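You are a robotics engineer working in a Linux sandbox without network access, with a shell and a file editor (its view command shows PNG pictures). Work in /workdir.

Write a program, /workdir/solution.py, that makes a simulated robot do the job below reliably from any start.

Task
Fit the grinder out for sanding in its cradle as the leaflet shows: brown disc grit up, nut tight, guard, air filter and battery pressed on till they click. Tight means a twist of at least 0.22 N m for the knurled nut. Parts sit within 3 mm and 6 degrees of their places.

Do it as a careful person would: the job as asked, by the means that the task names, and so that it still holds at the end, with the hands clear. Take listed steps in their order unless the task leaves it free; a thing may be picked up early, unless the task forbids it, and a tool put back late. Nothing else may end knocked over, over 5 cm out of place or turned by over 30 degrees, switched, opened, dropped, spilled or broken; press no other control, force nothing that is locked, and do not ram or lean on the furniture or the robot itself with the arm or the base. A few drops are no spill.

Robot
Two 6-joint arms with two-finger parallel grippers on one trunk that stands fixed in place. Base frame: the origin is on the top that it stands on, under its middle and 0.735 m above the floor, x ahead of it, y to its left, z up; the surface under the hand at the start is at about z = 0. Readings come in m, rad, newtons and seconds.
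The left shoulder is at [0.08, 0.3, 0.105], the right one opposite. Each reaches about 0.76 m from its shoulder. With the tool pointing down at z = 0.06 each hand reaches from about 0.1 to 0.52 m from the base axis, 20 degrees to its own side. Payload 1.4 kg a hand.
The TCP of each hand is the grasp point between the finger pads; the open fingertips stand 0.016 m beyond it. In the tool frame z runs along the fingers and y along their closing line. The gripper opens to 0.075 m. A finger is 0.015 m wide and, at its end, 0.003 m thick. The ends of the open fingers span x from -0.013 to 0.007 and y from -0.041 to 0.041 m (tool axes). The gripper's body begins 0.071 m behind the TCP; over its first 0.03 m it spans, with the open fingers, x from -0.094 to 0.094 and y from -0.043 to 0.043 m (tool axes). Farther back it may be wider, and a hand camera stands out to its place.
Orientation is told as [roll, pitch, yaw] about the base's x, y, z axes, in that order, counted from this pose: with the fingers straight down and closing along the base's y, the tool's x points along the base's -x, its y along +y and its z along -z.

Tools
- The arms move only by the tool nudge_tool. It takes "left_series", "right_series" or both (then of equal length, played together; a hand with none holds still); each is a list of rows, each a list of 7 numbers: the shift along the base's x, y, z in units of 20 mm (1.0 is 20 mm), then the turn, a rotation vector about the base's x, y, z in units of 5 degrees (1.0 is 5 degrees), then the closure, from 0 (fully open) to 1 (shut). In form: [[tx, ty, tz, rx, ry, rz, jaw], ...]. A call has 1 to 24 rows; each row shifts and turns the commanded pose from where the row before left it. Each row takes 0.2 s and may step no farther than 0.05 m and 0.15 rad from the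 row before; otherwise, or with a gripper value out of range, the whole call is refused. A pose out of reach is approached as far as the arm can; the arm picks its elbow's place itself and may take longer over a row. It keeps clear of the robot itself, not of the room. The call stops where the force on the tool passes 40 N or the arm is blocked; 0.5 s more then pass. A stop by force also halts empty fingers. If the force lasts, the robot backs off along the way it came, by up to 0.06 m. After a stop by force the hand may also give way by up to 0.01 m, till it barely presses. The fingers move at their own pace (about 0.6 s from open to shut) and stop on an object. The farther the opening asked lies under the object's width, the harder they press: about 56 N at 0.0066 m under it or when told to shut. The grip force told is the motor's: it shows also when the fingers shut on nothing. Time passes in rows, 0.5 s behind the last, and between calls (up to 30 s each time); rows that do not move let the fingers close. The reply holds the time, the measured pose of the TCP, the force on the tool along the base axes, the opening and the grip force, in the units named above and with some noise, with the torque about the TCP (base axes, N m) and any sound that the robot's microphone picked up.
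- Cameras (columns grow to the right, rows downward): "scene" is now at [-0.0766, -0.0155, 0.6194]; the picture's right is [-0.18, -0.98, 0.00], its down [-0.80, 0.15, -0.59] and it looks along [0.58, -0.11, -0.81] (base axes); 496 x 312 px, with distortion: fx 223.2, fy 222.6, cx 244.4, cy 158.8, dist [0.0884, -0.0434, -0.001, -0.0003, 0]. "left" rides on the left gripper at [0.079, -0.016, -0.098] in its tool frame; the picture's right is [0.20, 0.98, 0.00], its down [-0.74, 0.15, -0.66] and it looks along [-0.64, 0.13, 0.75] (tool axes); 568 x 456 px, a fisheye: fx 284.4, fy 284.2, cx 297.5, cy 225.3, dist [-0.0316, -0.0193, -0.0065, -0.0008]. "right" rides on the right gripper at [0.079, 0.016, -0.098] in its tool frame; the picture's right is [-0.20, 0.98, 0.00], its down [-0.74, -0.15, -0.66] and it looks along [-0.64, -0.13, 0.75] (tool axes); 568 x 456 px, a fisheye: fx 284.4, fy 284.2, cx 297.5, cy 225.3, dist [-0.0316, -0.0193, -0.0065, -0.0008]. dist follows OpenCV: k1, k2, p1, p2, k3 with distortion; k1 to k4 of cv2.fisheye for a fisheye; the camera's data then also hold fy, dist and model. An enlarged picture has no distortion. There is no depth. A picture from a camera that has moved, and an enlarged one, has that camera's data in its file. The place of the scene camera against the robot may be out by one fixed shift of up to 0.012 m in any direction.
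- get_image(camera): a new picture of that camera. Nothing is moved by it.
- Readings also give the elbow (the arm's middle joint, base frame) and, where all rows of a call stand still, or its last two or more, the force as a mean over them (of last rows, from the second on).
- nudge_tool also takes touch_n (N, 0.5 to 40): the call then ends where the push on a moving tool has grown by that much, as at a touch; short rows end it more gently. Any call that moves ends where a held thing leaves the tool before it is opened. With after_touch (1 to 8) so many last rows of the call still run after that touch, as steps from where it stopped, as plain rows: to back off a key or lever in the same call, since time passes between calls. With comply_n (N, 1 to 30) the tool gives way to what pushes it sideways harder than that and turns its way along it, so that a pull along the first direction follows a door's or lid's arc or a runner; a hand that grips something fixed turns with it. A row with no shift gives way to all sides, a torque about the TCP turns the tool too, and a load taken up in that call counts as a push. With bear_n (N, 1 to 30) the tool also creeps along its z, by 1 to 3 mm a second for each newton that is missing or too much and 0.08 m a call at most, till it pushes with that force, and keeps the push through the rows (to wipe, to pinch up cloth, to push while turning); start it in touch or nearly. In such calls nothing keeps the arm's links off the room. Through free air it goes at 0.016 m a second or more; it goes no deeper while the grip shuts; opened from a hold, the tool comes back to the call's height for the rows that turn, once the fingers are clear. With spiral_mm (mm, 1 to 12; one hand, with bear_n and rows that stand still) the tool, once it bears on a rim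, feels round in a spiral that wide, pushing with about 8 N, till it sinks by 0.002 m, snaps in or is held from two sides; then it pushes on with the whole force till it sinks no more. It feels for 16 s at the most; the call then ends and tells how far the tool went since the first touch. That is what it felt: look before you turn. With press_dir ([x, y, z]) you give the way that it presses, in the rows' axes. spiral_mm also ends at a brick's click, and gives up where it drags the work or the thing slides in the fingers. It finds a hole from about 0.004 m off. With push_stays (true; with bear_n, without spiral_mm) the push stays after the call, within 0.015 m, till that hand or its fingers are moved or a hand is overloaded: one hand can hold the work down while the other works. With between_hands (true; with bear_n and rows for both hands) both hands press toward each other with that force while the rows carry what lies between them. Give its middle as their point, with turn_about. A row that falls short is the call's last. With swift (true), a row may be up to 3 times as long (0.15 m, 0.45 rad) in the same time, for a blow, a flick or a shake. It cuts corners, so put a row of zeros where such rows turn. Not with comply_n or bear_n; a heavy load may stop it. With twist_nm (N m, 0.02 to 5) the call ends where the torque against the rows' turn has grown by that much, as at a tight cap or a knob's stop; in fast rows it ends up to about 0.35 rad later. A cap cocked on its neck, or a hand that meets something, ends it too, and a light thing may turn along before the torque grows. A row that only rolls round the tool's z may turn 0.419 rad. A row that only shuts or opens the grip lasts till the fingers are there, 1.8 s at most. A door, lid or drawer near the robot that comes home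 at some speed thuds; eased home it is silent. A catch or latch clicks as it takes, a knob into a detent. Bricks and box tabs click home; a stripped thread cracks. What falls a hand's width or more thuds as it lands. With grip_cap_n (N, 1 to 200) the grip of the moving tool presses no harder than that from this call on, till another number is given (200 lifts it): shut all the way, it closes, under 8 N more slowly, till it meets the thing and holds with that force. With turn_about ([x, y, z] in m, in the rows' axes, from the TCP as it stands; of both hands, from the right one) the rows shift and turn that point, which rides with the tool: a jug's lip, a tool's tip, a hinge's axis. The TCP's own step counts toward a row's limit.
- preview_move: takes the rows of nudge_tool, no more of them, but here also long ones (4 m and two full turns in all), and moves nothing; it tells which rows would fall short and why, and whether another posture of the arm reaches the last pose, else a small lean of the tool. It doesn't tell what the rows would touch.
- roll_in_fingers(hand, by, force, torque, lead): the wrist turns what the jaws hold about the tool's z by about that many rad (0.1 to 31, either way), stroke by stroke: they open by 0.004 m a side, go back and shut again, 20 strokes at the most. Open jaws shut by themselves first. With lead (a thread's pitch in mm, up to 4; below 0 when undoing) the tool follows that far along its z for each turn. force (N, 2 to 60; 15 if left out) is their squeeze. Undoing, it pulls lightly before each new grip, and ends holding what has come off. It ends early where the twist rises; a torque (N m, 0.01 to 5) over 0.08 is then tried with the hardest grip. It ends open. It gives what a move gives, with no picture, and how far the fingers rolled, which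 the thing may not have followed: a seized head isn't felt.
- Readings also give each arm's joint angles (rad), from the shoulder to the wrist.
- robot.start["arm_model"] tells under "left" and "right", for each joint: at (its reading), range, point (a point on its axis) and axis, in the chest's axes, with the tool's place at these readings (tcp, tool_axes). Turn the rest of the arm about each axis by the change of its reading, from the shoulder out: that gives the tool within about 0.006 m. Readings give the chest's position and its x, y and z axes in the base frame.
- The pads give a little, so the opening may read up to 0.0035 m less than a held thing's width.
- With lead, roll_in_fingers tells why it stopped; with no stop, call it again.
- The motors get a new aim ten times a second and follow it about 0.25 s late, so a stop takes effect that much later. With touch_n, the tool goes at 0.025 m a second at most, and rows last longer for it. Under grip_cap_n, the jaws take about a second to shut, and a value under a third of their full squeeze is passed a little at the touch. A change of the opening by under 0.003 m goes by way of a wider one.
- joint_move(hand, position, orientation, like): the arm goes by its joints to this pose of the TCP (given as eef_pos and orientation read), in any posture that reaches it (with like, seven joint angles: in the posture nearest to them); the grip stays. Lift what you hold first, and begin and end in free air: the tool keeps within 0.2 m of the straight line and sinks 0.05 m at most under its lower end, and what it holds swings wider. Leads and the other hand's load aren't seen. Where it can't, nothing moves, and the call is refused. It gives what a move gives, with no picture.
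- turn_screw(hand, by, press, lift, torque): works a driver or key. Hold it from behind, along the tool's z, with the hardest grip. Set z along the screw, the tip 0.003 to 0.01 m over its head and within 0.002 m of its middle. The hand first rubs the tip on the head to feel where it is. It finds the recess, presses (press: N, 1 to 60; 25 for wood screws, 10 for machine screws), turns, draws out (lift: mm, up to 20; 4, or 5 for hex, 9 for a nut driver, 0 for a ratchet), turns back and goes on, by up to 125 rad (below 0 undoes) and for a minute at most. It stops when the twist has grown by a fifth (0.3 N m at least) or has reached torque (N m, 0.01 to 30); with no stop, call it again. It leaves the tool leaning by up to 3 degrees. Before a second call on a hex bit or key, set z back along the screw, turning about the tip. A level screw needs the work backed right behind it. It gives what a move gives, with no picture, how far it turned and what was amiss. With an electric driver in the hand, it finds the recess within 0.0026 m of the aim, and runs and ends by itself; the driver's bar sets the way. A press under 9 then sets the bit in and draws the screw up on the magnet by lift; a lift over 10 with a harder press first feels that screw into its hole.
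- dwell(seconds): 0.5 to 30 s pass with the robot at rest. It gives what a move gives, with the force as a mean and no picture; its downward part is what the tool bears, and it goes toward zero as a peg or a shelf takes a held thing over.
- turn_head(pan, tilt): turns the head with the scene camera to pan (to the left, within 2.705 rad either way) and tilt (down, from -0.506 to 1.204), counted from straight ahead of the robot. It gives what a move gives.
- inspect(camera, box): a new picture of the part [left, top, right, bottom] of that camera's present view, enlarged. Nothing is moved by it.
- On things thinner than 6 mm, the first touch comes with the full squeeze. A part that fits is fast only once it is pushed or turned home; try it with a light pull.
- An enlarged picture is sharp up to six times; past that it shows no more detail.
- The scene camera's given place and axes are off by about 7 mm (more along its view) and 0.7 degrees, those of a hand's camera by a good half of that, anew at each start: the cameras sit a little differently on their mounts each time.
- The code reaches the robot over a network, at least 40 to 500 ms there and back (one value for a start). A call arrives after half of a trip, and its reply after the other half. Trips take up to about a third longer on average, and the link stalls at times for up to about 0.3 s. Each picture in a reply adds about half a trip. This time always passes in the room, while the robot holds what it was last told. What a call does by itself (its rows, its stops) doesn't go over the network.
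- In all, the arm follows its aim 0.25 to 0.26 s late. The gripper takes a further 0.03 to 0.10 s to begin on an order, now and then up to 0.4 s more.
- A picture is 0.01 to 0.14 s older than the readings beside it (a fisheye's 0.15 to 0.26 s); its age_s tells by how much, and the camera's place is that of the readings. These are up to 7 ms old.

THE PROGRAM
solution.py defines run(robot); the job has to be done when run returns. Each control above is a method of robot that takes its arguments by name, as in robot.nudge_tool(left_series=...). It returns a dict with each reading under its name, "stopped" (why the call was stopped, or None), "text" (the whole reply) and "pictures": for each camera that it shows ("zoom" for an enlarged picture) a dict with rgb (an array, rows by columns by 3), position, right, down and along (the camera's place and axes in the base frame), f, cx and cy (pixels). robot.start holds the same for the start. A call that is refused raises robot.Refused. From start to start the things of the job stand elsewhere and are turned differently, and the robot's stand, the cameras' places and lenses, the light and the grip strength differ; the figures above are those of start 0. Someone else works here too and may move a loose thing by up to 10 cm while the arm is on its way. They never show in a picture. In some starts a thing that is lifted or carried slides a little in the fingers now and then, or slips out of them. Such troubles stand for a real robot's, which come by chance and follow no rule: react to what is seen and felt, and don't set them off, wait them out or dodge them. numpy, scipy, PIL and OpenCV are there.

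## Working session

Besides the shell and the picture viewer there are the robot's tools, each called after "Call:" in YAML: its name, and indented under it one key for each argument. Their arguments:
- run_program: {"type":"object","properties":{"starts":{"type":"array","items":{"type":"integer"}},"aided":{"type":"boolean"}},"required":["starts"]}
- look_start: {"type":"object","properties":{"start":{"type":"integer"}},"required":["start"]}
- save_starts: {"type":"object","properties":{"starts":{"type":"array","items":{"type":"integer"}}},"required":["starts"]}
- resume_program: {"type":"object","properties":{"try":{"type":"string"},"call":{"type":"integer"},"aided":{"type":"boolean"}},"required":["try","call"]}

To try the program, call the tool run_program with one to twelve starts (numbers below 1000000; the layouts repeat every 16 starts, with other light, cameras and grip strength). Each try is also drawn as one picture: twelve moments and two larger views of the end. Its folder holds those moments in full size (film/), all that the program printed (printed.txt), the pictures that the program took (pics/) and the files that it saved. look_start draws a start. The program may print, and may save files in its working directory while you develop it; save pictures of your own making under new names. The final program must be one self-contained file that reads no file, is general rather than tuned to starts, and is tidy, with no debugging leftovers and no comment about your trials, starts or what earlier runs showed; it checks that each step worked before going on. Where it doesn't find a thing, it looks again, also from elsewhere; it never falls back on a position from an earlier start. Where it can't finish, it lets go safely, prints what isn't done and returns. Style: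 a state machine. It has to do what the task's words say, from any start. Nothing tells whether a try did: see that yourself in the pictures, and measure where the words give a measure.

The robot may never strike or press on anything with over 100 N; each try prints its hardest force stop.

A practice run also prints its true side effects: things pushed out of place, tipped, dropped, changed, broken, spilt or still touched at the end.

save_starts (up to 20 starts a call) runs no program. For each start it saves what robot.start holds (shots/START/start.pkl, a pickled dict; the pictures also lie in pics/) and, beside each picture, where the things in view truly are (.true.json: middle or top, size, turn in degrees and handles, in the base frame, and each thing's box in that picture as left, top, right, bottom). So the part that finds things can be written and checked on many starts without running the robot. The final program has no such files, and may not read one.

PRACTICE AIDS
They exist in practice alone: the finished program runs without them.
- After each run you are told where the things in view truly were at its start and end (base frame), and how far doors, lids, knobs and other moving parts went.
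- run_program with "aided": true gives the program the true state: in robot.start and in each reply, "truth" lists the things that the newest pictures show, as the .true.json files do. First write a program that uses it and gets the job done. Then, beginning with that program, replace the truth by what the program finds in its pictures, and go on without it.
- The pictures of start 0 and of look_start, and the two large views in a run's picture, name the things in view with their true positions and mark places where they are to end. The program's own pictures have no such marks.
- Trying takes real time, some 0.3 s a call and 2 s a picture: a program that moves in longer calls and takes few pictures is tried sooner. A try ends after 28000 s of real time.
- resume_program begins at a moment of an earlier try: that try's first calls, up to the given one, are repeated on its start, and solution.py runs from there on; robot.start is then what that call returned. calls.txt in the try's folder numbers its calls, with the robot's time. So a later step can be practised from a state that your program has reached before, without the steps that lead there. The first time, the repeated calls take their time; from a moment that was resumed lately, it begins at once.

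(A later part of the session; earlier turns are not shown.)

```bash
cd /workdir && cat src/70_eyes.py
```

```text
# ---------------------------------------------------------------------------------------------------------------------
# Looking
# ---------------------------------------------------------------------------------------------------------------------

CELL = 0.006
TABLE = np.stack(np.meshgrid(np.arange(0.0, 0.66, CELL), np.arange(-0.72, 0.66, CELL), [0.0], indexing="ij"), -1)[:, :, 0]
BENCH = (TABLE[..., 0] > 0.11) | (np.abs(np.abs(TABLE[..., 1]) - 0.3) > 0.11)
WORK_AREA = BENCH & (np.abs(TABLE[..., 0] - 0.32) < 0.26) & (np.abs(TABLE[..., 1] + 0.05) < 0.6)
STAND_TOP = 0.06
LEAFLET_WIDTH = 0.44
FAIR_FIND, SURE_FIND = 0.83, 0.95
TILE = np.array([180, 113])


@dataclass
class Kind:
    shape: Shape
    level: float = 0.0
    symmetry: int = 1
    most_lean: float = 180

    @property
    def yaws(self):
        return np.arange(0, 360 / self.symmetry, 10) * DEG if self.symmetry else np.zeros(1)

    @property
    def attitudes(self):
        """Turns that cover all the ways in which it may have come to rest after a fall."""
        if not self.symmetry:
            return np.array([turn(2, yaw) @ turn(1, lean) @ turn(2, -yaw) for lean in np.arange(0, self.most_lean + 1, 18) * DEG
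                             for yaw in np.linspace(0, 2 * np.pi, 1 + int(19 * np.sin(lean)), endpoint=False)])
        ups = [up for up in lattice(*[(-1, 0, 1)] * 3) if 0 < np.abs(up).sum() < 3 and (self.symmetry == 1 or up[:2] >= (0, 0))]
        return np.array([turn(2, yaw) @ turn(1, -np.arccos(unit(up)[2])) @ turn(2, -np.arctan2(up[1], up[0]))
                         for up in ups for yaw in np.arange(0, 360, 15) * DEG])


# In the order in which they are sought: what is found masks the places that it hides. Symmetry 0 means round.
KINDS = {
    "grinder": Kind(grinder_shape()),
    "pad": Kind(pad_shape(), STAND_TOP, 0),
    "blue disc": Kind(disc_shape("blue"), STAND_TOP, 0),
    "disc": Kind(disc_shape("brown"), STAND_TOP, 0),
    "battery": Kind(battery_shape()),
    "guard": Kind(guard_shape()),
    "filter": Kind(filter_shape(), symmetry=2),
    "nut": Kind(nut_shape(), symmetry=0),
    "flange": Kind(flange_shape(), symmetry=0, most_lean=90),
}


@dataclass
class Guess:
    """A pose that a fallen part may have, by one picture."""
    rating: float
    pose: np.ndarray
    covariance: np.ndarray
    points: np.ndarray

    @property
    def middle(self):
        return self.points.mean(0)


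def peaks_of(share, shape):
    """The points of the table at which a share stands out, the most marked first."""
    share = share - cv2.GaussianBlur(share, (0, 0), 1.2 * min(shape.reach, 0.06) / CELL)
    peaks = np.argwhere((share == cv2.dilate(share, np.ones((7, 7)))) & (share > 0.1))
    return [TABLE[i, j] for i, j in sorted(peaks, key=lambda peak: -share[tuple(peak)])]


class Eyes:
    def __init__(self, robot, world):
        self.robot, self.world = robot, world
        self.lens = {}
        self.unseen = WORK_AREA.copy()

    def mount_hand_camera(self, side, reply):
        """Takes the camera's given place on the hand and corrects it by a picture of the fingers."""
        data = reply["pictures"][side]
        self.lens[side] = Picture(side, data)
        mount = inverse(tool_reading(reply, side)) @ camera_pose(data)
        self.world.put(side + " camera", mount, spread((2.5, 2.5, 6), 0.3), side)
        self.world.observe(self.lens[side], side)

    def mount_scene_camera(self):
        self.robot.turn_head(pan=0.0, tilt=0.95)
        data = self.robot.get_image(camera="scene")["pictures"]["scene"]
        self.lens["scene"] = Picture("scene", data)
        self.world.put("scene camera", camera_pose(data), spread((6, 6, 12), 0.6))

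    def whole(self, camera):
        return Picture(camera, self.robot.get_image(camera=camera)["pictures"][camera])

    def enlarged(self, camera, box):
        return Picture(camera, self.robot.inspect(camera=camera, box=[int(v) for v in box])["pictures"]["zoom"])

    def close_up(self, camera, points):
        """A picture of these points of the room, enlarged where that can be done."""
        lens, X = self.lens[camera], carry(inverse(self.world.eye(camera)), points)
        u = lens.project(X[lens.shows(X)])
        if len(u) < 0.3 * len(X):
            return self.whole(camera)
        middle, half = (u.min(0) + u.max(0)) / 2, np.ptp(u, axis=0) / 2
        if camera == "scene":
            half = max(*((half + 5) / lens.size), 1 / 12) * lens.size
            return self.enlarged(camera, np.r_[np.maximum(middle - half, 0), np.minimum(middle + half, lens.size)])
        half = max(half.max() + 14, 48)
        corners = np.clip(middle + half * np.array(lattice((-1, 1), (-1, 1))), 0, lens.size)
        if norm(corners - lens.centre, axis=1).max() > 0.97 * lens.focal[0]:
            return self.whole(camera)
        return self.enlarged(camera, np.r_[corners[0], corners[-1]])

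    def points_of(self, name):
        return carry(self.world.pose(name), self.world.shapes[name].skin)

    def share_in_view(self, camera, points, but=()):
        view = self.world.eye(camera)
        X = carry(inverse(view), points)
        return np.mean(self.lens[camera].shows(X) & ~self.world.hider(view, but, camera)(X))

    def in_view(self, picture, points, but=()):
        view = self.world.eye(picture.camera)
        X = carry(inverse(view), points.reshape(-1, 3))
        shown = picture.shows(X)
        shown[shown] = ~self.world.hider(view, but, picture.camera)(X[shown])
        if picture.camera in SIDES:
            shown &= X[:, 1] < 0.25 * X[:, 2]
        return X.reshape(points.shape), shown.reshape(points.shape[:-1])

    def scene_survey(self, cells):
        """A sharp picture of those of these cells of the table that are now in the scene camera's view."""
        lens = self.lens["scene"]
        X, shown = self.in_view(lens, TABLE[cells])
        if shown.sum() < 60:
            return None
        u = lens.project(X[shown])
        low, high = np.maximum(u.min(0) - (15, 35), 0), np.minimum(u.max(0) + 15, lens.size)
        counts = np.maximum(1, np.ceil((high - low - 8) / (TILE - 8))).astype(int)
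        corners = [np.minimum(corner, lens.size - TILE)
                   for corner in product(*(np.linspace(a, b, n) for a, b, n in zip(low, high - TILE, counts)))]
        wanted = [corner for corner in corners if ((u > corner) & (u < corner + TILE + 15)).all(1).sum() > 10]
        return Picture.joined([self.enlarged("scene", np.r_[corner, corner + TILE]) for corner in wanted or corners])

    def as_if(self, side, joints):
        """These eyes in a world in which the arm has other joint angles."""
        twin = copy.copy(self)
        twin.world = self.world.copy()
        twin.world.joints[side] = joints - self.world.joint_error(side)
        return twin

    def viewpoints(self, planner, points, sides):
        """Sides and new arm postures from which a hand's camera shows these points, the most telling first."""
        cells, views = points[::len(points) // 200 + 1], []
        for side, target in product(sides, cells[::len(cells) // 6 + 1]):
            tools = np.array([shift(*target) @ pointing(heading * DEG, tilt * DEG) @ shift(0.02, 0, -back)
                              for heading in range(0, 360, 30) for tilt, back in ((10, 0.15), (25, 0.18), (40, 0.21))])
            Q = joint_angles(side, tools)
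            Q = Q[np.abs(Q - self.world.true_joints(side)).max(1) > 0.3]
            for q in Q[planner.clearance(side, Q, FULL_GAP, planner.obstacles()) > 0.02]:
                X, shown = self.as_if(side, q).in_view(self.lens[side], cells)
                views.append(((shown & self.sharp(self.lens[side], X)).mean(), side, q))
        return [(side, q) for share, side, q in sorted(views, key=lambda view: -view[0]) if share > 0]

    @staticmethod
    def sharp(picture, X):
        return norm(X, axis=-1) < 0.0016 * picture.focal[0]

    def colours_of(self, picture):
        X, shown = self.in_view(picture, TABLE[::3, ::3])
        return picture.colour_layers(X[shown]) if shown.any() else None

    def search(self, picture, names):
        """Looks for these things all over the picture and adds those that it finds to the world."""
        colours = self.colours_of(picture)
        if not colours:
            return
        if "leaflet" not in self.world.shapes and picture.camera == "scene":
            self.find_leaflet(picture, colours["white"])
        for name in names:
            self.find(picture, colours, name)
        self.mark_seen(picture)

    def mark_seen(self, picture):
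        X, shown = self.in_view(picture, TABLE + 0.006 * EZ)
        self.unseen &= cv2.erode((shown & self.sharp(picture, X)).astype(np.uint8), np.ones((3, 3))) == 0
        self.drop_taken_cells()

    def lose(self, name):
        """The thing is not where it was thought to be: its surroundings count as unseen again."""
        self.unseen = WORK_AREA & (norm((TABLE - self.world.pose(name)[:3, 3])[..., :2], axis=2) < 0.13)
        self.world.forget(name)

    def drop_taken_cells(self):
        """No part can have its middle right next to another thing's foot."""
        for name, shape in self.world.shapes.items():
            cells = carry(inverse(self.world.pose(name)), TABLE[self.unseen] + 0.005 * EZ)
            self.unseen[self.unseen] = shape.distance(cells, 0.02) > 0.012

    def find_leaflet(self, picture, white):
        """Its foot is the near edge of the large white patches at the back of the table."""
        X, shown = self.in_view(picture, TABLE)
        mask = (picture.value_at(white, picture.project(X)) > 0.5) & shown & (TABLE[..., 0] > 0.4)
        _, labels, sizes, _ = cv2.connectedComponentsWithStats(mask.astype(np.uint8))
        mask &= sizes[labels, cv2.CC_STAT_AREA] > 80
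        columns = np.flatnonzero(mask.any(0))
        if len(columns) < 30:
            return
        edge = TABLE[mask.argmax(0)[columns], columns]
        yaw = min(np.arange(-20, 21) * DEG, key=lambda a: np.median(
            np.abs((depth := edge @ turn(2, a)[:3, 0]) - np.percentile(depth, 30))))
        depth, across = (edge @ turn(2, yaw)[:3, :2]).T
        front = np.percentile(depth, 30)
        across = across[np.abs(depth - front) < 0.03]
        foot = turn(2, yaw) @ shift(front - CELL, (across.min() + across.max()) / 2)
        width = LEAFLET_WIDTH + abs(LEAFLET_WIDTH - np.ptp(across))
        self.world.add("leaflet", leaflet_shape(width / MM + 15), foot, spread(0.1, 0.1))

    def spots(self, picture, colours, kind):
        """The places at which the thing's colour patches, at its best yaw, stand out most."""
        shares = np.ones((len(kind.yaws), *TABLE.shape[:2]), np.float32)
        patches = [(colour, points) for colour, points, facing in kind.shape.patches if facing[2] > 0 or not facing.any()]
        for colour, points in patches:
            share, heights = np.zeros_like(shares), (points[:, 2] / 0.015).round()
            for points_there in (points[heights == height] for height in set(heights)):
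                X, shown = self.in_view(picture, TABLE + (kind.level + points_there[:, 2].mean()) * EZ)
                layer = picture.value_at(colours[colour], picture.project(X)) * (shown & BENCH)
                layer = np.pad(cv2.GaussianBlur(layer, (0, 0), 0.7), 40)
                for k, yaw in enumerate(kind.yaws):
                    for i, j in 40 + (carry(turn(2, yaw), points_there)[:, :2] / CELL).round().astype(int):
                        share[k] += layer[i:i + len(TABLE), j:j + TABLE.shape[1]] / len(points)
            shares *= (share + 0.05) ** (1 / len(patches))
        return peaks_of(shares.max(0), kind.shape)[:4 if kind.symmetry else 15]

    def blots(self, picture, colours, shape):
        """The points of the table behind patches of a shape's colours that no known thing accounts for."""
        share = np.zeros(TABLE.shape[:2], np.float32)
        for colour in {patch[0] for patch in shape.patches}:
            unlike = [name for name, known in self.world.shapes.items()
                      if name != "leaflet" and all(patch[0] != colour for patch in known.patches)]
            X, shown = self.in_view(picture, TABLE, unlike)
            share = np.maximum(share, picture.value_at(colours[colour], picture.project(X)) * (shown & BENCH))
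        return peaks_of(cv2.GaussianBlur(share, (0, 0), 0.35 * shape.reach / CELL), shape)[:4 if shape.reach > 0.04 else 8]

    @staticmethod
    def colour_shares(picture, colours, shape, T, hidden, steps):
        """For each colour patch that faces the camera, with the shape at pose T in its frame, and each shift: the share that shows."""
        shares = []
        for colour, patch, facing in shape.patches:
            if facing @ (inverse(T)[:3, 3] - patch[0]) >= -0.001:
                patch = patch[~hidden(carry(T, patch))]
                X = carry(T, patch + steps[:, None])
                shares.append(picture.value_at(colours[colour], picture.project(X)).sum(1) / max(1, len(patch)))
        return np.array(shares or [0 * steps[:, 0]])

    def lays(self, picture, colours, shape, poses, reach):
        """Shifts each of the poses across the table to where it best explains colours and edges; returns the best."""
        view = self.world.eye(picture.camera)
        hidden = self.world.hider(view, own=picture.camera)
        grid = np.array(lattice(*[np.linspace(-reach, reach, 15)] * 2, [0.0]))
        scores, poses = np.zeros(len(poses)), np.array(poses)
        for k, T in enumerate(poses):
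            u, normals, rates = picture.edges_of(shape, inverse(view) @ T, hidden, most=120)
            if len(u) < 25:
                continue
            blur, steps = 2.5 if reach / 7 * norm(rates[:, :, :2], axis=1).mean() < 5 else 4.0, grid @ T[:3, :3]
            edges = picture.edge_match(u + np.einsum("nai,ki->kna", rates[:, :, :3], steps), normals, blur)
            shares = self.colour_shares(picture, colours, shape, inverse(view) @ T, hidden, steps)
            score = np.where(shares[0] > 0.3, edges + 0.3 * shares[0] + 0.15 * shares[1:].sum(0), 0)
            scores[k], poses[k] = score.max(), T @ shift(*steps[score.argmax()])
        alike = np.einsum("aij,bij->ab", poses[:, :3, :3], poses[:, :3, :3]) > 1 + 2 * np.cos(25 * DEG)
        peaks = (scores >= (alike * scores).max(1)) & (scores > 0.75 * scores.max())
        return [(scores[k], poses[k]) for k in np.argsort(-scores) if peaks[k]]

    def rate(self, world, picture, colours, name):
        """Fits a thing of that world to the picture and tells how well it fits; zero if it does not."""
        shape, fit = world.shapes[name], world.observe(picture, name)
        T = world.relative(name, picture.camera + " camera")[0]
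        whole = picture.edges_of(shape, T, lambda X: np.zeros(len(X), bool))[0]
        hidden = world.hider(world.eye(picture.camera), (name,), picture.camera)
        shares = self.colour_shares(picture, colours, shape, T, hidden, np.zeros((1, 3)))[:, 0]
        if fit.quality < GOOD_FIT or fit.count < max(30, 0.45 * len(whole)) or shares[0] < 0.3:
            return 0.0
        return fit.quality + 0.3 * shares.mean()

    def fallen_poses(self, camera, kind, spot):
        """Sets of poses on the line of sight to a spot: on the table, and on the first thing that this line meets."""
        eye, shape = self.world.eye(camera)[:3, 3], kind.shape
        line = spot + np.outer(np.arange(0, 0.18, 0.004), (eye - spot) / eye[2])
        met = line[room_at(line, self.world.placed()) < 0, 2]
        turns = kind.attitudes @ shift(*-shape.middle)
        heights = -carry(turns, shape.skin)[..., 2].min(1)
        return [[shift(*spot + (eye - spot) / eye[2] * max(height, ground + heights.min())) @ T for T, height in zip(turns, heights)]
                for ground in {0.0, *met[met > 0.02][-1:]}]

    def guesses(self, picture, colours, name):
        kind, guesses = KINDS[name], []
        lays = [lay for spot in self.blots(picture, colours, kind.shape) for poses in self.fallen_poses(picture.camera, kind, spot)
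                for lay in self.lays(picture, colours, kind.shape, poses, 0.021)[:8]]
        for _, T in sorted(lays, key=lambda lay: -lay[0])[:16]:
            world = self.world.copy()
            for turns in (14, 6):
                world.put_guessed(picture.camera, name, kind.shape, T, turns)
                rating, T = self.rate(world, picture, colours, name), world.pose(name)
            if rating > FAIR_FIND:
                guesses.append(Guess(rating, T, world.covariance[world.slot[name], world.slot[name]], carry(T, kind.shape.skin)))
        return sorted(guesses, key=lambda guess: -guess.rating)

    def confirm(self, picture, colours, name, guesses):
        """Adds the part to the world if one of the guesses from another picture fits this one too; tells whether one does."""
        shape, others = KINDS[name].shape, self.world.placed()

        def rated(world, guess):
            world.add(name, shape, guess.pose, 2 * guess.covariance + spread(1, 1))
            rating, skin = self.rate(world, picture, colours, name), carry(world.pose(name), shape.skin)
            from_touch = abs(min(room_at(skin, others).min(), skin[:, 2].min()))
            return rating - 15 * max(0, from_touch - 0.005)

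        ratings = [rated(self.world.copy(), guess) for guess in guesses]
        if max(ratings, default=0) > FAIR_FIND:
            rated(self.world, max(zip(ratings, guesses), key=lambda pair: 2 * pair[0] + pair[1].rating)[1])
            self.world.rest_if_flat(name)
        return name in self.world.shapes

    def find(self, picture, colours, name):
        world, kind, best = self.world, KINDS[name], (0.0, None)
        world.forget(name)
        for spot in self.spots(picture, colours, kind):
            if best[0] < SURE_FIND:
                for _, T in self.lays(picture, colours, kind.shape, shift(*spot[:2], kind.level) @ turn(2, kind.yaws), 0.014)[:3]:
                    twin = world.copy()
                    twin.put_seen(picture.camera, name, kind.shape, T)
                    best = max(best, (self.rate(twin, picture, colours, name), T), key=lambda pair: pair[0])
        if best[0] < FAIR_FIND:
            return
        world.put_seen(picture.camera, name, kind.shape, best[1])
        world.observe(picture, name)
        if name == "grinder":
            world.loosen(name, spread((0, 0, 0.2), (0.7, 0.2, 0)))
            world.add("cradle", cradle_shape(), np.eye(4), spread((6, 1.5, 0.3), (0.5, 0.3, 0.6)), name)
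            world.observe(picture, "cradle")
            world.attach("cradle", None)
        elif kind.level:
            world.add(name + " stand", stand_shape(), shift(z=-kind.level), spread((1, 1, 0.1), 0.1), name)
            world.attach(name + " stand", None)
```

```bash
cd /workdir && cat src/40_world.py src/60_arms.py
```

```text
# ---------------------------------------------------------------------------------------------------------------------
# What is known about the room: a Kalman filter over the things' poses and the errors of the arms and cameras
# ---------------------------------------------------------------------------------------------------------------------

JOINT_OFFSET = np.array([19, 10, 10, 36, 26, 50]) * 1e-3
JOINT_SLACK = np.array([3.0, 2.0, 2.0, 3.5, 3.5, 3.5]) * 1e-3
FAIR_FIT, GOOD_FIT, SURE_FIT = 0.42, 0.55, 0.74


def spread(shifts, turns):
    """The covariance of a twist, from its deviations in mm and in degrees."""
    return np.diag(np.r_[np.broadcast_to(shifts, 3) * MM, np.broadcast_to(turns, 3) * DEG] ** 2)


class World:
    """Each unknown is a pose against its parent, or a set of six joint errors. The hands are frames too."""

    def __init__(self):
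        self.value, self.parent, self.slot, self.shapes = {}, {}, {}, {}
        self.covariance = np.zeros((0, 0))
        self.joints, self.gap = {}, {}
        for side in SIDES:
            self.put(side + " offset", np.zeros(6), np.diag(JOINT_OFFSET ** 2))
            self.put(side + " slack", np.zeros(6), np.diag(JOINT_SLACK ** 2))

    def copy(self):
        twin = copy.copy(self)
        twin.__dict__ = {name: value.copy() for name, value in vars(self).items()}
        return twin

    def put(self, name, value, covariance, parent=None):
        if name not in self.slot:
            self.slot[name] = slice(len(self.covariance), len(self.covariance) + 6)
            self.covariance = np.pad(self.covariance, (0, 6))
        k = self.slot[name]
        self.value[name], self.parent[name] = value, parent
        self.covariance[k, :] = self.covariance[:, k] = 0
        self.covariance[k, k] = covariance

    def add(self, name, shape, T, covariance, parent=None):
        self.put(name, T, covariance, parent)
        self.shapes[name] = shape

    def put_seen(self, camera, name, shape, T):
        """Adds a thing that lies at rest where the camera shows it; its place shares the camera's error."""
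        self.add(name, shape, inverse(self.eye(camera)) @ T, spread((8, 8, 20), 5), camera + " camera")
        self.attach(name, None)
        self.rest(name, T)

    def put_guessed(self, camera, name, shape, T, turns):
        """Adds a thing that may lie or lean anyhow; one picture tells little about its distance."""
        ray, about_middle = unit(carry(inverse(T), self.eye(camera)[None, :3, 3])[0] - shape.middle), adjoint(shift(*shape.middle))
        covariance = spread(3, turns) + np.pad(np.outer(ray, ray) * 0.025 ** 2, (0, 3))
        self.add(name, shape, T, about_middle @ covariance @ about_middle.T)

    def rest(self, name, T):
        """Takes in that the thing has the height and the lean of pose T."""
        now, H = self.relative(name, None)
        H = np.kron(np.eye(2), now[:3, :3]) @ H
        flat = np.diag(np.r_[0, 0, 1 / (0.2 * MM), 1 / (0.15 * DEG), 1 / (0.15 * DEG), 0] ** 2)
        lean = np.cross(now[:3, :3] @ T[2, :3], EZ)
        self.update(H, flat, flat @ np.r_[T[:3, 3] - now[:3, 3], lean])

    def rest_if_flat(self, name):
        """The same for a thing that seems to lie with one of its sides on the table."""
        T = self.pose(name)
        up = T[:3, :3] @ T[2, :3].round()
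        flat = T @ from_twist(np.r_[0, 0, 0, np.cross(up, EZ) @ T[:3, :3]])
        lowest = carry(flat, np.vstack(self.shapes[name].solids))[:, 2].min()
        if norm(up - EZ) < (0.07 if self.shapes[name].reach < 0.04 else 0.045) and lowest < 0.006:
            self.rest(name, shift(z=-lowest) @ flat)

    def placed(self, but=()):
        """The shapes and poses of the things that do not ride in a hand."""
        return [(shape, self.pose(name)) for name, shape in self.shapes.items() if name not in but and self.parent[name] not in SIDES]

    def held_by(self, side):
        return next((name for name in self.shapes if self.parent[name] == side), None)

    def forget(self, name):
        self.shapes.pop(name, None)

    def loosen(self, name, covariance):
        self.covariance[self.slot[name], self.slot[name]] += covariance

    def read_arm(self, side, joints, gap):
        """Takes new readings; the slack in the joints is drawn anew the farther they have gone."""
        moved = np.abs(joints - self.joints.get(side, joints))
        keep, k = np.exp(-moved.sum() / 1.5 - np.minimum(moved, 0.01) * 20), self.slot[side + " slack"]
        self.value[side + " slack"] = self.value[side + " slack"] * keep
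        self.covariance[k, :] *= keep[:, None]
        self.covariance[:, k] *= keep
        self.covariance[k, k] += np.diag((1 - keep ** 2) * JOINT_SLACK ** 2)
        self.joints[side], self.gap[side] = joints, gap

    def joint_error(self, side):
        return self.value[side + " offset"] + self.value[side + " slack"]

    def true_joints(self, side):
        return self.joints[side] + self.joint_error(side)

    def frame(self, name):
        """A frame's pose, and the rates of its twist about the base frame's origin by all unknowns."""
        J = np.zeros((6, len(self.covariance)))
        if name is None:
            return np.eye(4), J
        if name in SIDES:
            q = self.true_joints(name)
            J[:, self.slot[name + " offset"]] = J[:, self.slot[name + " slack"]] = joint_twists(name, q)
            return tool_pose(name, q), J
        T, J = self.frame(self.parent[name])
        T = T @ self.value[name]
        J[:, self.slot[name]] = adjoint(T)
        return T, J

    def pose(self, name):
        return self.frame(name)[0]

    def relative(self, name, base):
        """The pose of one frame in another, and the rates of its own twist."""
        (T, J), (B, K) = self.frame(name), self.frame(base)
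        return inverse(B) @ T, adjoint(inverse(T)) @ (J - K)

    def attach(self, name, parent):
        """From now on the thing moves with this parent."""
        T, H = self.relative(name, parent)
        change = np.eye(len(self.covariance))
        change[self.slot[name]] = H
        self.value[name], self.parent[name], self.covariance = T, parent, change @ self.covariance @ change.T

    def update(self, H, information, pull):
        gain = self.covariance @ H.T @ np.linalg.inv(np.eye(6) + information @ H @ self.covariance @ H.T)
        step = gain @ pull
        self.covariance -= gain @ information @ H @ self.covariance
        self.covariance = (self.covariance + self.covariance.T) / 2
        for name, k in self.slot.items():
            value = self.value[name]
            self.value[name] = value + step[k] if value.ndim == 1 else value @ from_twist(step[k])

    def shape(self, name):
        return hand_shape(round(self.gap[name] / MM * 5) / 5) if name in SIDES else self.shapes[name]

    def balls(self, side):
        """The balls that cover an arm and its camera."""
        camera = hand_balls(side, 0)[-8:]
        return np.vstack([arm_balls(side, self.true_joints(side)), np.c_[carry(self.pose(side), camera[:, :3]), camera[:, 3]]])

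    def hider(self, view, but=(), own=None):
        """A test for points in the frame of a camera at pose view: which are hidden by the things or the robot."""
        frames = [(self.shape(name), inverse(self.pose(name)) @ view)
                  for name in (*SIDES, *self.shapes) if name not in but]
        balls = np.vstack([self.balls(side) for side in SIDES if side != own])
        centres, radii = carry(inverse(view), balls[:, :3]), balls[:, 3]

        def hidden(X):
            along = unit(X) @ centres.T
            crossed = ((centres ** 2).sum(1) - along ** 2 < radii ** 2) & (along > 0) & (along < norm(X, axis=1)[:, None])
            result = crossed.any(1)
            for shape, T in frames:
                result[~result] = shape.hides(T[:3, 3], carry(T, X[~result]))
            return result

        return hidden

    def eye(self, camera):
        return self.pose(camera + " camera")

    def fit(self, picture, name):
        T, H = self.relative(name, picture.camera + " camera")
        hidden = self.hider(self.eye(picture.camera), (name,), picture.camera)
        return fit_edges(picture, self.shape(name), T, H @ self.covariance @ H.T + spread(0.05, 0.02), hidden), H

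    def take_bearings(self, picture, names, seed):
        """Where a camera's pose is vague, several things together tell it more surely than one."""
        camera, edges = picture.camera + " camera", []
        for name in names:
            T, hidden = self.relative(name, camera)[0], self.hider(self.pose(camera), (name,), picture.camera)
            u, normals, rates = picture.edges_of(self.shapes[name], T, hidden)
            edges.append((u, normals, -rates @ adjoint(inverse(T))))
        u, normals, rates = map(np.concatenate, zip(*edges))
        H = self.relative(camera, names[0])[1]
        if len(u) > 60 and pixel_spread(rates, H @ self.covariance @ H.T) > 4:
            J = np.einsum("na,nai->ni", normals, rates)
            information = 0.4 * J.T @ J / len(u)
            self.update(H, information, information @ rough_fit(picture, u, normals, rates, H @ self.covariance @ H.T, seed))

    def observe_all(self, picture, names):
        """Learns from several standing things, if on the whole they fit the picture; tells whether they do."""
        for seed in range(3):
            twin = self.copy()
            twin.take_bearings(picture, names, seed)
            fits = [twin.observe(picture, name, GOOD_FIT) for name in names]
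            if sum(fit.count for fit in fits if fit.quality >= GOOD_FIT) > 0.5 * sum(fit.count for fit in fits):
                self.__dict__ = vars(twin)
                return True
        return False

    def observe(self, picture, name, needed=FAIR_FIT):
        """Fits one thing, or a hand's fingers, to the picture and learns from that if the fit is good enough."""
        fit, H = self.fit(picture, name)
        if fit.quality >= needed:
            self.update(H, fit.information, fit.pull)
        return fit

    def track(self, picture, name, upsets, needed=FAIR_FIT):
        """Like observe, for a thing that may have been shifted; upsets are covariances, from the least on."""
        fits = []
        for upset in upsets:
            twin = self.copy()
            twin.loosen(name, upset)
            fits.append(twin.fit(picture, name))
            if fits[0][0].quality > SURE_FIT:
                break
        best = max(fit.quality for fit, _ in fits)
        (fit, H), upset = next(pair for pair in zip(fits, upsets) if pair[0][0].quality >= best - 0.04)
        if fit.quality >= needed:
            self.loosen(name, upset)
            self.update(H, fit.information, fit.pull)
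        return fit


# ---------------------------------------------------------------------------------------------------------------------
# Moving the arms
# ---------------------------------------------------------------------------------------------------------------------

STIFFNESS = np.array([60, 60, 60, 30, 8, 8])
LEAST_MOTION = np.array([8, 10, 12, 16, 16, 20]) * 1e-3
SWINGING, BRISK, STEADY, SLOW = 0.045, 0.035, 0.012, 0.004


class Setback(Exception):
    """A step did not go as planned."""


def friction(q):
    """By how much each joint trails its aim as it goes; the shoulder does so the more, the more it bears."""
    return np.array([7, max(9, 16 + 19 * np.sin(q[1])), 17.5, 17.5, 14.5, 13.5]) * 1e-3


def yielding(side, q, point):
    """By how much the joints' aims have to lead for each newton that is to push down through a point."""
    return -np.r_[EZ, np.cross(point, EZ)] @ joint_twists(side, q) / STIFFNESS


class Arms:
    """Each joint trails its aim by its friction, against its way of going, and by a sag that is measured on the go."""

    def __init__(self, robot, world):
        self.robot, self.world = robot, world
        self.read(robot.start)
        self.aim = {side: tool_reading(robot.start, side) for side in SIDES}
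        self.opening = dict(world.gap)
        self.going = {side: np.zeros(6) for side in SIDES}
        self.sag = {side: np.zeros(6) for side in SIDES}
        self.clicks, self.strayed = 0, set()

    def read(self, reply):
        self.reply = reply
        for side in SIDES:
            self.world.read_arm(side, joint_angles(side, tool_reading(reply, side)), reply[side + "_finger_gap"])

    def row(self, side, aim, opening):
        turned = Rotation.from_matrix(aim[:3, :3] @ self.aim[side][:3, :3].T).as_rotvec()
        moved, self.aim[side] = aim[:3, 3] - self.aim[side][:3, 3], aim
        self.opening[side] = opening
        return [*map(float, moved / 0.02), *map(float, turned / (5 * DEG)), float(np.clip(1 - opening / FULL_GAP, 0, 1))]

    def play(self, side, aims, openings=None, **options):
        """Sends the aims as rows; tells why the call was stopped, if it was."""
        openings = np.broadcast_to(self.opening[side] if openings is None else openings, len(aims))
        for first in range(0, len(aims), 24):
            before, rows = self.aim[side], [self.row(side, *pair) for pair in list(zip(aims, openings))[first:first + 24]]
            try:
                self.read(self.robot.nudge_tool(**{side + "_series": rows}, **options))
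            except self.robot.Refused as refusal:
                self.aim[side] = before
                raise Setback(f"a move was refused ({refusal})") from refusal
            self.clicks += any(sound in self.reply["text"] for sound in ("click", "snap"))
            if self.reply["stopped"] or "out of reach" in self.reply["text"]:
                self.aim[side], self.going[side] = tool_reading(self.reply, side), np.zeros(6)
                self.strayed.add(side)
            if self.reply["stopped"]:
                return self.reply["stopped"]
        return None

    def aims_for(self, side, points, pace, push=0.0):
        """Aims that lead the arm along a true joint path, easing in and out, while the tool pushes down."""
        path = dense(np.asarray(points), 0.002) - self.world.joint_error(side)
        tools = tool_pose(side, path)
        turned = Rotation.from_matrix(tools[1:, :3, :3] @ np.swapaxes(tools[:-1, :3, :3], 1, 2)).magnitude()
        rows = np.maximum(norm(np.diff(path, axis=0) * JOINT_REACH, axis=1) / pace, turned / min(3 * pace + 0.005, 0.135))
        rows = np.r_[0, np.cumsum(np.maximum(rows, norm(np.diff(tools[:, :3, 3], axis=0), axis=1) / pace))]
        count = int(np.ceil(rows[-1])) + 2
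        speeds = np.minimum(1, np.minimum((np.arange(count) + 1) / 2, (count - np.arange(count)) / 3))
        marks = np.cumsum(speeds) / speeds.sum() * rows[-1]
        aims, turning_point = [], path[0]
        for q in np.array([np.interp(marks, rows, joint) for joint in path.T]).T:
            moves = np.abs(q - turning_point) > 0.0015
            self.going[side] = np.where(moves, np.sign(q - turning_point), self.going[side])
            turning_point = np.where(moves, q, turning_point)
            lead = self.sag[side] + friction(q) * self.going[side] + push * yielding(side, q, tool_pose(side, q)[:3, 3])
            aim = tool_pose(side, np.clip(q + lead, JOINT_LOW + 0.01, JOINT_HIGH - 0.01))
            last = aims[-1] if aims else self.aim[side]
            step = to_twist(inverse(last) @ aim)
            parts = int(max(norm(step[:3]) / 0.047, norm(step[3:]) / 0.143)) + 1
            aims += [between(last, aim, (k + 1) / parts) for k in range(parts)]
        return aims

    def measure_sag(self, side, moved=True):
        q = self.world.joints[side]
        sag = joint_angles(side, self.aim[side]) - q - friction(q) * self.going[side]
        self.sag[side] = np.where(moved & np.isfinite(sag) & (self.going[side] != 0), sag, self.sag[side])

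    def follow(self, side, points, pace=BRISK, opening=None, free=True, push=0.0, **options):
        """Follows a true joint path from where the arm is. After a free move the sag is measured anew."""
        if not np.isfinite(points).all():
            raise Setback("a pose is out of reach")
        before = self.world.joints[side]
        aims = self.aims_for(side, [self.world.true_joints(side), *points], pace, push)
        stopped = self.play(side, aims, opening, **options)
        if free and not stopped:
            went = np.abs(np.diff([before, *(np.array(points) - self.world.joint_error(side))], axis=0)).max(0)
            self.measure_sag(side, went > 0.6 * LEAST_MOTION)
        return stopped

    def straight(self, side, start, goal):
        """The true joint path along the straight way between two tool poses."""
        step = to_twist(inverse(start) @ goal)
        count = int(max(norm(step[:3]) / 0.01, norm(step[3:]) / 0.05)) + 1
        return joint_angles(side, np.array([between(start, goal, (k + 1) / count) for k in range(count)]))

    def glide(self, side, goal, pace=STEADY, **options):
        return self.follow(side, self.straight(side, self.world.pose(side), goal), pace, **options)

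    def run_up(self, side, goal, way):
        """The joint angles from which every joint has a definite way to go as the tool comes along this vector."""
        end = joint_angles(side, goal)
        motion = end - joint_angles(side, shift(*-way) @ goal)
        direction = np.where(np.abs(motion) > 0.002, np.sign(motion), np.where(self.going[side] < 0, -1, 1))
        return end - direction * np.maximum(np.abs(motion), LEAST_MOTION)

    def settle(self, side, goal, way=-0.008 * EZ):
        """Comes to a pose exactly. Friction bars small corrections, so it backs off and comes in again."""
        start, end = self.run_up(side, goal, way), joint_angles(side, goal)
        before = self.world.true_joints(side)
        aims = self.aims_for(side, [before, start], STEADY) + self.aims_for(side, [start, end], SLOW)
        if self.play(side, aims):
            raise Setback("the hand was stopped")
        self.measure_sag(side)

    def home_in(self, side, goal, way=-0.008 * EZ):
        for tolerance in (0.002, 0.002, 0.0045):
            self.settle(side, goal, way)
            if norm((self.world.pose(side) - goal)[:3, 3]) < tolerance:
                return
        raise Setback("the hand does not get to its place")

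    def renew_aim(self, side):
        """A stop leaves the robot with an aim that is not known exactly; in free air, this gives it a known one."""
        if side in self.strayed:
            aim = self.aim[side] = tool_reading(self.reply, side)
            with suppress(self.robot.Refused):
                self.read(self.robot.joint_move(hand=side, position=list(map(float, aim[:3, 3])), like=list(self.reply[side + "_joint angles"]),
                                                orientation=list(self.reply[side + "_orientation"])))
                self.going[side] = np.zeros(6)
                self.strayed.remove(side)

    def bear(self, side, aim, point, forces):
        """From an aim on, pushes down through a point with one of the forces in each row."""
        leads = np.outer(forces, yielding(side, self.world.true_joints(side), point))
        return self.play(side, tool_pose(side, joint_angles(side, aim) + leads))

    def jaws(self, side, opening, **options):
        return self.play(side, [self.aim[side]], opening, **options)
```

```bash
cd /workdir && cat src/50_planner.py; cat b.sh s.sh q.sh p.sh; cat dev/fallen.py dev/C.py /tmp/v.py
```

```text
# ---------------------------------------------------------------------------------------------------------------------
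# Clearance and routes. Joint angles here are the true ones.
# ---------------------------------------------------------------------------------------------------------------------

PARK = np.array([-0.5, -0.1, 1.1, 1.2, np.pi / 2, 0.0])
JOINT_REACH = np.array([0.5, 0.5, 0.45, 0.25, 0.2, 0.12])
ROUTE_CLEARANCE, AMPLE_CLEARANCE = 0.025, 0.018
CRUISING_HEIGHT = 0.14
FINGER_WEIGHT = 2.5
LEAST_ROOM, AMPLE_ROOM = 0.07, 0.2


def bounds_shape():
    """The far end and the sides of the bench, which the arms keep out of."""
    s = Shape()
    s.block((615, -900, 0), (900, 900, 200))
    s.block((730, -900, 0), (900, 900, 900))
    for side in (-1, 1):
        s.block((-300, side * 790, 0), (900, side * 900, 900))
    return s.finish()


FIXTURES = [(pillar_shape(62, 700), np.eye(4)), (bounds_shape(), np.eye(4)),
            *((arm_foot_shape(), shift(*base_of(side)[:2])) for side in SIDES)]


def other(side):
    return "left" if side == "right" else "right"


def dense(points, step=0.008):
    """The joint path through these points, cut so fine that no part of the arm goes much more than a step."""
    path = [points[0]]
        count = max(1, int(np.ceil(norm((b - a) * JOINT_REACH) / step)))
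        path += list(np.linspace(a, b, count + 1)[1:])


def near_as_can(side, T):
    """The joint angles for a tool pose, drawn in where it is too far and tilted outward where it is too high."""
    outward, steps = unit((T[:3, 3] - base_of(side)) * (1, 1, 0)), np.array(sorted(lattice(range(20), range(16)), key=sum))
    poses = np.tile(T, (len(steps), 1, 1))
    poses[:, :3, 3] -= 0.006 * steps[:, :1] * outward
    poses[:, :3, :3] = Rotation.from_rotvec(3 * DEG * steps[:, 1:] * np.cross(outward, EZ)).as_matrix() @ T[:3, :3]
    Q, low, high = joint_angles(side, poses), JOINT_LOW + LEAST_ROOM + 0.02, JOINT_HIGH - LEAST_ROOM - 0.02
    return np.clip(Q[np.argmax((Q[:, 2] > 0.56) & (Q[:, 3] < high[3]))], low, high)


def ball_gaps(centres, radii, balls):
    return (norm(centres[:, :, None] - balls[..., None, :, :3], axis=-1) - radii[:, None] - balls[..., None, :, 3]).min((1, 2))


class Planner:
    def __init__(self, world):
        self.world = world

    def obstacles(self, but=()):
        return FIXTURES + self.world.placed(but)

    def load(self, side):
        """The points of what this hand holds, in the tool frame."""
        name = self.world.held_by(side)
        return carry(self.world.value[name], self.world.shapes[name].skin) if name else None

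    def far_arm(self, side):
        """The other arm as balls and shapes. Unless it holds something, it is taken to be parked."""
        world, far = self.world, other(side)
        name = world.held_by(far)
        if name:
            return world.balls(far), [(world.shape(thing), world.pose(thing)) for thing in (far, name)]
        hand = np.r_[carry(tool_pose(far, PARK), np.array([[0, 0, -0.07]]))[0], 0.12]
        return np.vstack([arm_balls(far, PARK), hand]), []

    @staticmethod
    def distance(X, radii, obstacles, close=False):
        """The least distance of each set of balls. In close work, that of the fingers counts several times."""
        fine = close & (radii == 0)
        distance = X[..., 2] + 0.01 * fine
        for shape, T in obstacles:
            near = norm(X - carry(T, shape.middle[None]), axis=-1) < shape.reach + radii + ROUTE_CLEARANCE
            matters = np.broadcast_to(radii + ROUTE_CLEARANCE, near.shape)[near]
            distance[near] = np.minimum(distance[near], shape.distance(carry(inverse(T), X[near]), matters))
        return ((distance - radii) * np.where(fine, FINGER_WEIGHT, 1)).min(-1)

    @staticmethod
    def edge_distance(tools, gap, obstacles, wanted):
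        """The hand's distance from the things' edges, which may be thin enough to pass between its points."""
        distance, tools = np.ones(len(tools)), tools[wanted]
        edges = np.vstack([carry(T, shape.P) for shape, T in obstacles])
        edges = edges[norm(edges[:, None] - tools[::20, :3, 3], axis=2).min(1, initial=1) < 0.14]
        X = (edges - tools[:, None, :3, 3]) @ tools[:, :3, :3]
        distance[wanted] = hand_shape(round(gap / MM)).distance(X, AMPLE_CLEARANCE / FINGER_WEIGHT).min(1, initial=1)
        return distance

    def clearance(self, side, Q, gap, obstacles, load=None, close=False):
        """For each set of joint angles, the arm's least distance from everything; -1 where it is out of reach."""
        result = np.full(len(Q), -1.0)
        reached = np.flatnonzero(joint_room(Q) > LEAST_ROOM)
        hand, (far_arm, far_shapes) = hand_balls(side, round(gap / MM)), self.far_arm(side)
        obstacles = obstacles + far_shapes
        for part in np.split(reached, range(300, len(reached), 300)) if len(reached) else ():
            frames = link_frames(side, Q[part])
            groups = {link: carry(frames[link], balls[:, :3]) for link, balls in {**LINK_BALLS, 6: hand}.items()}
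            X = np.concatenate([groups[link] for link in (2, 3, 4, 6)], 1)
            radii = np.concatenate([LINK_BALLS[2], LINK_BALLS[3], LINK_BALLS[4], hand])[:, 3]
            least = np.minimum(self.distance(X, radii, obstacles, close), ball_gaps(X[:, ::2], radii[::2], far_arm))
            own = np.concatenate([np.insert(groups[link], 3, LINK_BALLS[link][:, 3], 2) for link in (1, 2)], 1)
            least = np.minimum(least, ball_gaps(groups[6][:, ::-7], hand[::-7, 3], own) + 0.012)
            if close:
                least = np.minimum(least, FINGER_WEIGHT * self.edge_distance(frames[6], gap, obstacles, least > 0))
            if load is not None:
                least = np.minimum(least, self.distance(carry(frames[6], load), np.zeros(len(load)), obstacles, close))
            result[part] = np.minimum(least, ROUTE_CLEARANCE)
        return result

    def ease(self, side, tools, gaps, obstacles):
        """For each row of tool poses, from 0 (cannot be passed through) to 1 (with room to spare everywhere)."""
        Q = joint_angles(side, tools)
        gaps = np.broadcast_to(gaps, Q.shape[:2])
        ease = np.clip((joint_room(Q).min(1) - LEAST_ROOM) / AMPLE_ROOM, 0, 1)
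        for k, gap in product(range(Q.shape[1]), np.unique(gaps)):
            rows = (ease > 0) & (gaps[:, k] == gap)
            clearance = self.clearance(side, Q[rows, k], gap, obstacles, close=True)
            ease[rows] = np.clip(clearance / AMPLE_CLEARANCE, 0, ease[rows])
        return ease

    def route(self, side, goal, gap):
        """The points of a clear joint path to the goal, or None."""
        if joint_room(goal) <= LEAST_ROOM:
            return None
        start, obstacles, load = self.world.true_joints(side), self.obstacles(), self.load(side)
        start = np.clip(start, JOINT_LOW + LEAST_ROOM + 0.01, JOINT_HIGH - LEAST_ROOM - 0.01)
        ends = np.array([start, goal])
        at_ends = self.clearance(side, ends, gap, obstacles, load)

        def is_clear(points, share):
            path = dense(points, 0.012)
            tips = tool_pose(side, path)[:, :3, 3]
            funnels = tips[[0, -1], 2] + 1.5 * norm(tips[:, None, :2] - tips[[0, -1], :2], axis=2) - 0.015
            if (tips[:, 2] < np.minimum(funnels.min(1), CRUISING_HEIGHT)).any():
                return False
            from_ends = norm((path[:, None] - ends) * JOINT_REACH, axis=2)
            needed = np.minimum((at_ends + 0.15 * from_ends).min(1), ROUTE_CLEARANCE - 0.002)
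            needed -= 0.0015 + (1 - share) * np.abs(needed)
            return all((self.clearance(side, path[k::4], gap, obstacles, load) >= needed[k::4]).all() for k in (2, 0, 1, 3))

        def raised(q, by):
            upright = near_as_can(side, shift(z=by) @ tool_pose(side, q))
            return upright if joint_room(upright) > LEAST_ROOM else q - 2.2 * by * np.eye(6)[1]

        def length(points):
            return norm(np.diff(points, axis=0) * JOINT_REACH, axis=1).sum()

        ups, downs = ([raised(q, by) for by in (0.0, 0.03, 0.06, 0.1, 0.15, 0.2)] for q in ends)
        ways = [[start, up, down, goal] for up, down in product(ups, downs)]
        ways += [[start, up, np.r_[start[0], PARK[1:]], np.r_[goal[0], PARK[1:]], down, goal]
                 for up, down in product(ups[:4], downs[:4])]
        backs = [near_as_can(side, tool_pose(side, start) @ shift(z=-by)) for by in (0.025, 0.05)]
        ways += [[start, back, raised(back, by), down, goal] for back, by, down in product(backs, (0.06, 0.12, 0.18), downs[:3])]
        ways += [[start, ups[1], (start + goal + PARK) / 3 + detour, downs[1], goal]
                 for detour in np.random.default_rng(0).normal(0, 0.4, (40, 6))]
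        ways = sorted(product(map(np.array, ways), (1, 0.6)), key=lambda way: length(way[0]) - 0.6 * way[1])
        return next((way for way, share in ways if is_clear(way, share)), None)


#!/bin/sh
# b.sh RUN: setbacks etc. of all starts of a batch
for d in $(ls -d /workdir/runs/$1_start* | sort -V); do n=$(basename $d); echo "--- $n: $(tail -1 $(/workdir/f.sh $n) | cut -c1-60)"; /workdir/s.sh $n 125 | grep -v "verified\|take_stock\| take \|fitted out"; done
#!/bin/sh
# s.sh RUN: only the notable events
grep -h "SETBACK\|PLAY\|GIVE\|verified\|Traceback\|Error\|== drag\|== set_aside\|  take \|== take_stock\|Not done\|fitted out" $(/workdir/f.sh $1) | sed -e 's/  */ /g' -e 's/\[ /[/g' -e 's/ F \[.*//' -e 's/; the commanded.*//' -e 's/ sd \[[^]]*\]//' | grep -v "PLAY None ..heard: snap..$" | cut -c1-${2:-150}
#!/bin/sh
# q.sh RUN from to: compact
/workdir/p.sh $1 ${2:-0} ${3:-9999} 300 | grep -v "track\|observe\|^Setback" | sed -e 's/ F \[.*//' -e "s/\['\([a-z]*\)'\]/\1/" -e 's/np.float64(\(0\.[0-9]\{4\}\)[0-9]*)/\1/' | awk '/== (find|approach|close_in|grasp|lift|align|insert|press|release|verify|screw)/{print $1,$2,$4,$5,$6; next} {print}' | cut -c1-${4:-135}
#!/bin/sh
# p.sh RUN [from to]: short view of a run's prints
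f=$(/workdir/f.sh $1)
sed -e 's/ sd \[[^]]*\]//' -e 's/  */ /g' -e 's/\[ /[/g' $f | awk -v a=${2:-0} -v b=${3:-99999} '{n=$1; gsub(/\[/,"",n); if (n+0>=a && n+0<=b || n+0==0) print}' | cut -c1-${4:-170}
exec(open('/workdir/dev/C.py').read())
import ast
def fallen(parts,run='036'):
    """yields start, name, truth, (cp call, survey picture), (cp call, side, hand picture)"""
    for d in sorted(glob.glob(f'/workdir/runs/{run}_start*')):
        L=None; lines=open(d+'/dev.txt').read().split('\n'); num=lambda l:int(l[1:].split()[0])
        for k,l in enumerate(lines):
            if '] SURVEY' in l and l.split()[-1] in parts:
                name=l.split()[-1]; L=L or pickle.load(open(d+'/log.pkl','rb')); c0,c1=num(l),num(lines[k+1]); t=ast.literal_eval(lines[k+1].split('LIES')[1].strip().split(None,1)[1])
                pic=Picture.joined([Picture('scene',L[i][2]['pictures']['zoom']) for i in range(c0+1,c1+1)])
                n=next((x for x in lines[k+2:k+5] if 'NEAR' in x),None); near=None
                if n: s=n.split()[-1]; near=(num(n),s,Picture(s,L[num(n)+1][2]['pictures'][s]))
                yield os.path.basename(d),name,t,(c0,pic),near
_cp=cp
def cp(run,call):
    J=_cp(run,call)
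    for n in list(J.world.shapes):
        if n.endswith('lump'): J.world.forget(n)
    return J
exec(open('/workdir/dev/D.py').read())
import gzip
class _FakeRobot:
    start=dict({s+k:v for s in SIDES for k,v in(('_eef_pos',[.4,0.3*SIDES[s],.1]),('_orientation',[0,0,0]),('_finger_gap',0.07),('_force',[0,0,0]))},text='')
def cp(run,call):
    f=(glob.glob(f'/workdir/runs/{run}/cp/{call:03d}.gz')+glob.glob(f'/workdir/runs/{run}*/cp/{call:03d}.gz'))[0]; d=pickle.load(gzip.open(f))
    J=Job(_FakeRobot()); W=J.world; W.__dict__.update(d['world'])
    W.shapes={n:KINDS[n].shape if n in KINDS else cradle_shape() if n=='cradle' else leaflet_shape(d['leaf']) if n=='leaflet' else stand_shape() for n in d['shapes']}
    if d.get('gr'): g=Shape(); g.samples,g.solids=d['gr']; g.patches=KINDS['grinder'].shape.patches; W.shapes['grinder']=g.finish()
    J.arms.__dict__.update(d['arms']); J.eyes.unseen=d['unseen']; J.eyes.lens={c:Picture(c,p) for c,p in d['lens'].items()}
    J.__dict__.update(d['job']); J.truth=d['truth']
    J.takes={s:Take(**dict(t,grip=Grip(**t['grip']))) for s,t in d.get('takes',{J.side:d.get('take')}).items() if t}
    return J
exec(open('/workdir/dev/fallen.py').read())
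np.set_printoptions(precision=0)
parts=sys.argv[1].split(','); only=sys.argv[2].split(',') if len(sys.argv)>2 else None; ims=[]
def err(name,T,t):
    return f"{(carry(T,KINDS[name].shape.middle[None])[0]-t['centre'])*1000} lean {lean_of(T)/DEG:.0f}"
os.makedirs('/tmp/found',exist_ok=True)
for run,name,t,(c,pic),near in fallen(parts):
    if only and run[-2:] not in only: continue
    t0=time.time(); J=cp(run,c); G=J.eyes.guesses(pic,J.eyes.colours_of(pic),name); o=f"{run[-2:]} {name} true {t['tilt']}: "+(f"{len(G)} {G[0].rating:.2f} {err(name,G[0].pose,t)}" if G else 'none')+f" ({time.time()-t0:.0f}s)"
    if near:
        J=cp(run,near[0]); P=near[2]; J.look_about(P); col=J.eyes.colours_of(P); J.eyes.confirm(P,col,name,G)
        if name in J.world.shapes: o+=f" => {err(name,J.world.pose(name),t)}"; pickle.dump((near[0],J.world.pose(name)),open(f'/tmp/found/{run}_{name}','wb'))
        else:
            G=J.eyes.guesses(P,col,name); o+=" | near "+(f"{len(G)} {G[0].rating:.2f} {err(name,G[0].pose,t)}" if G else 'none')
    print(o,flush=True)
```

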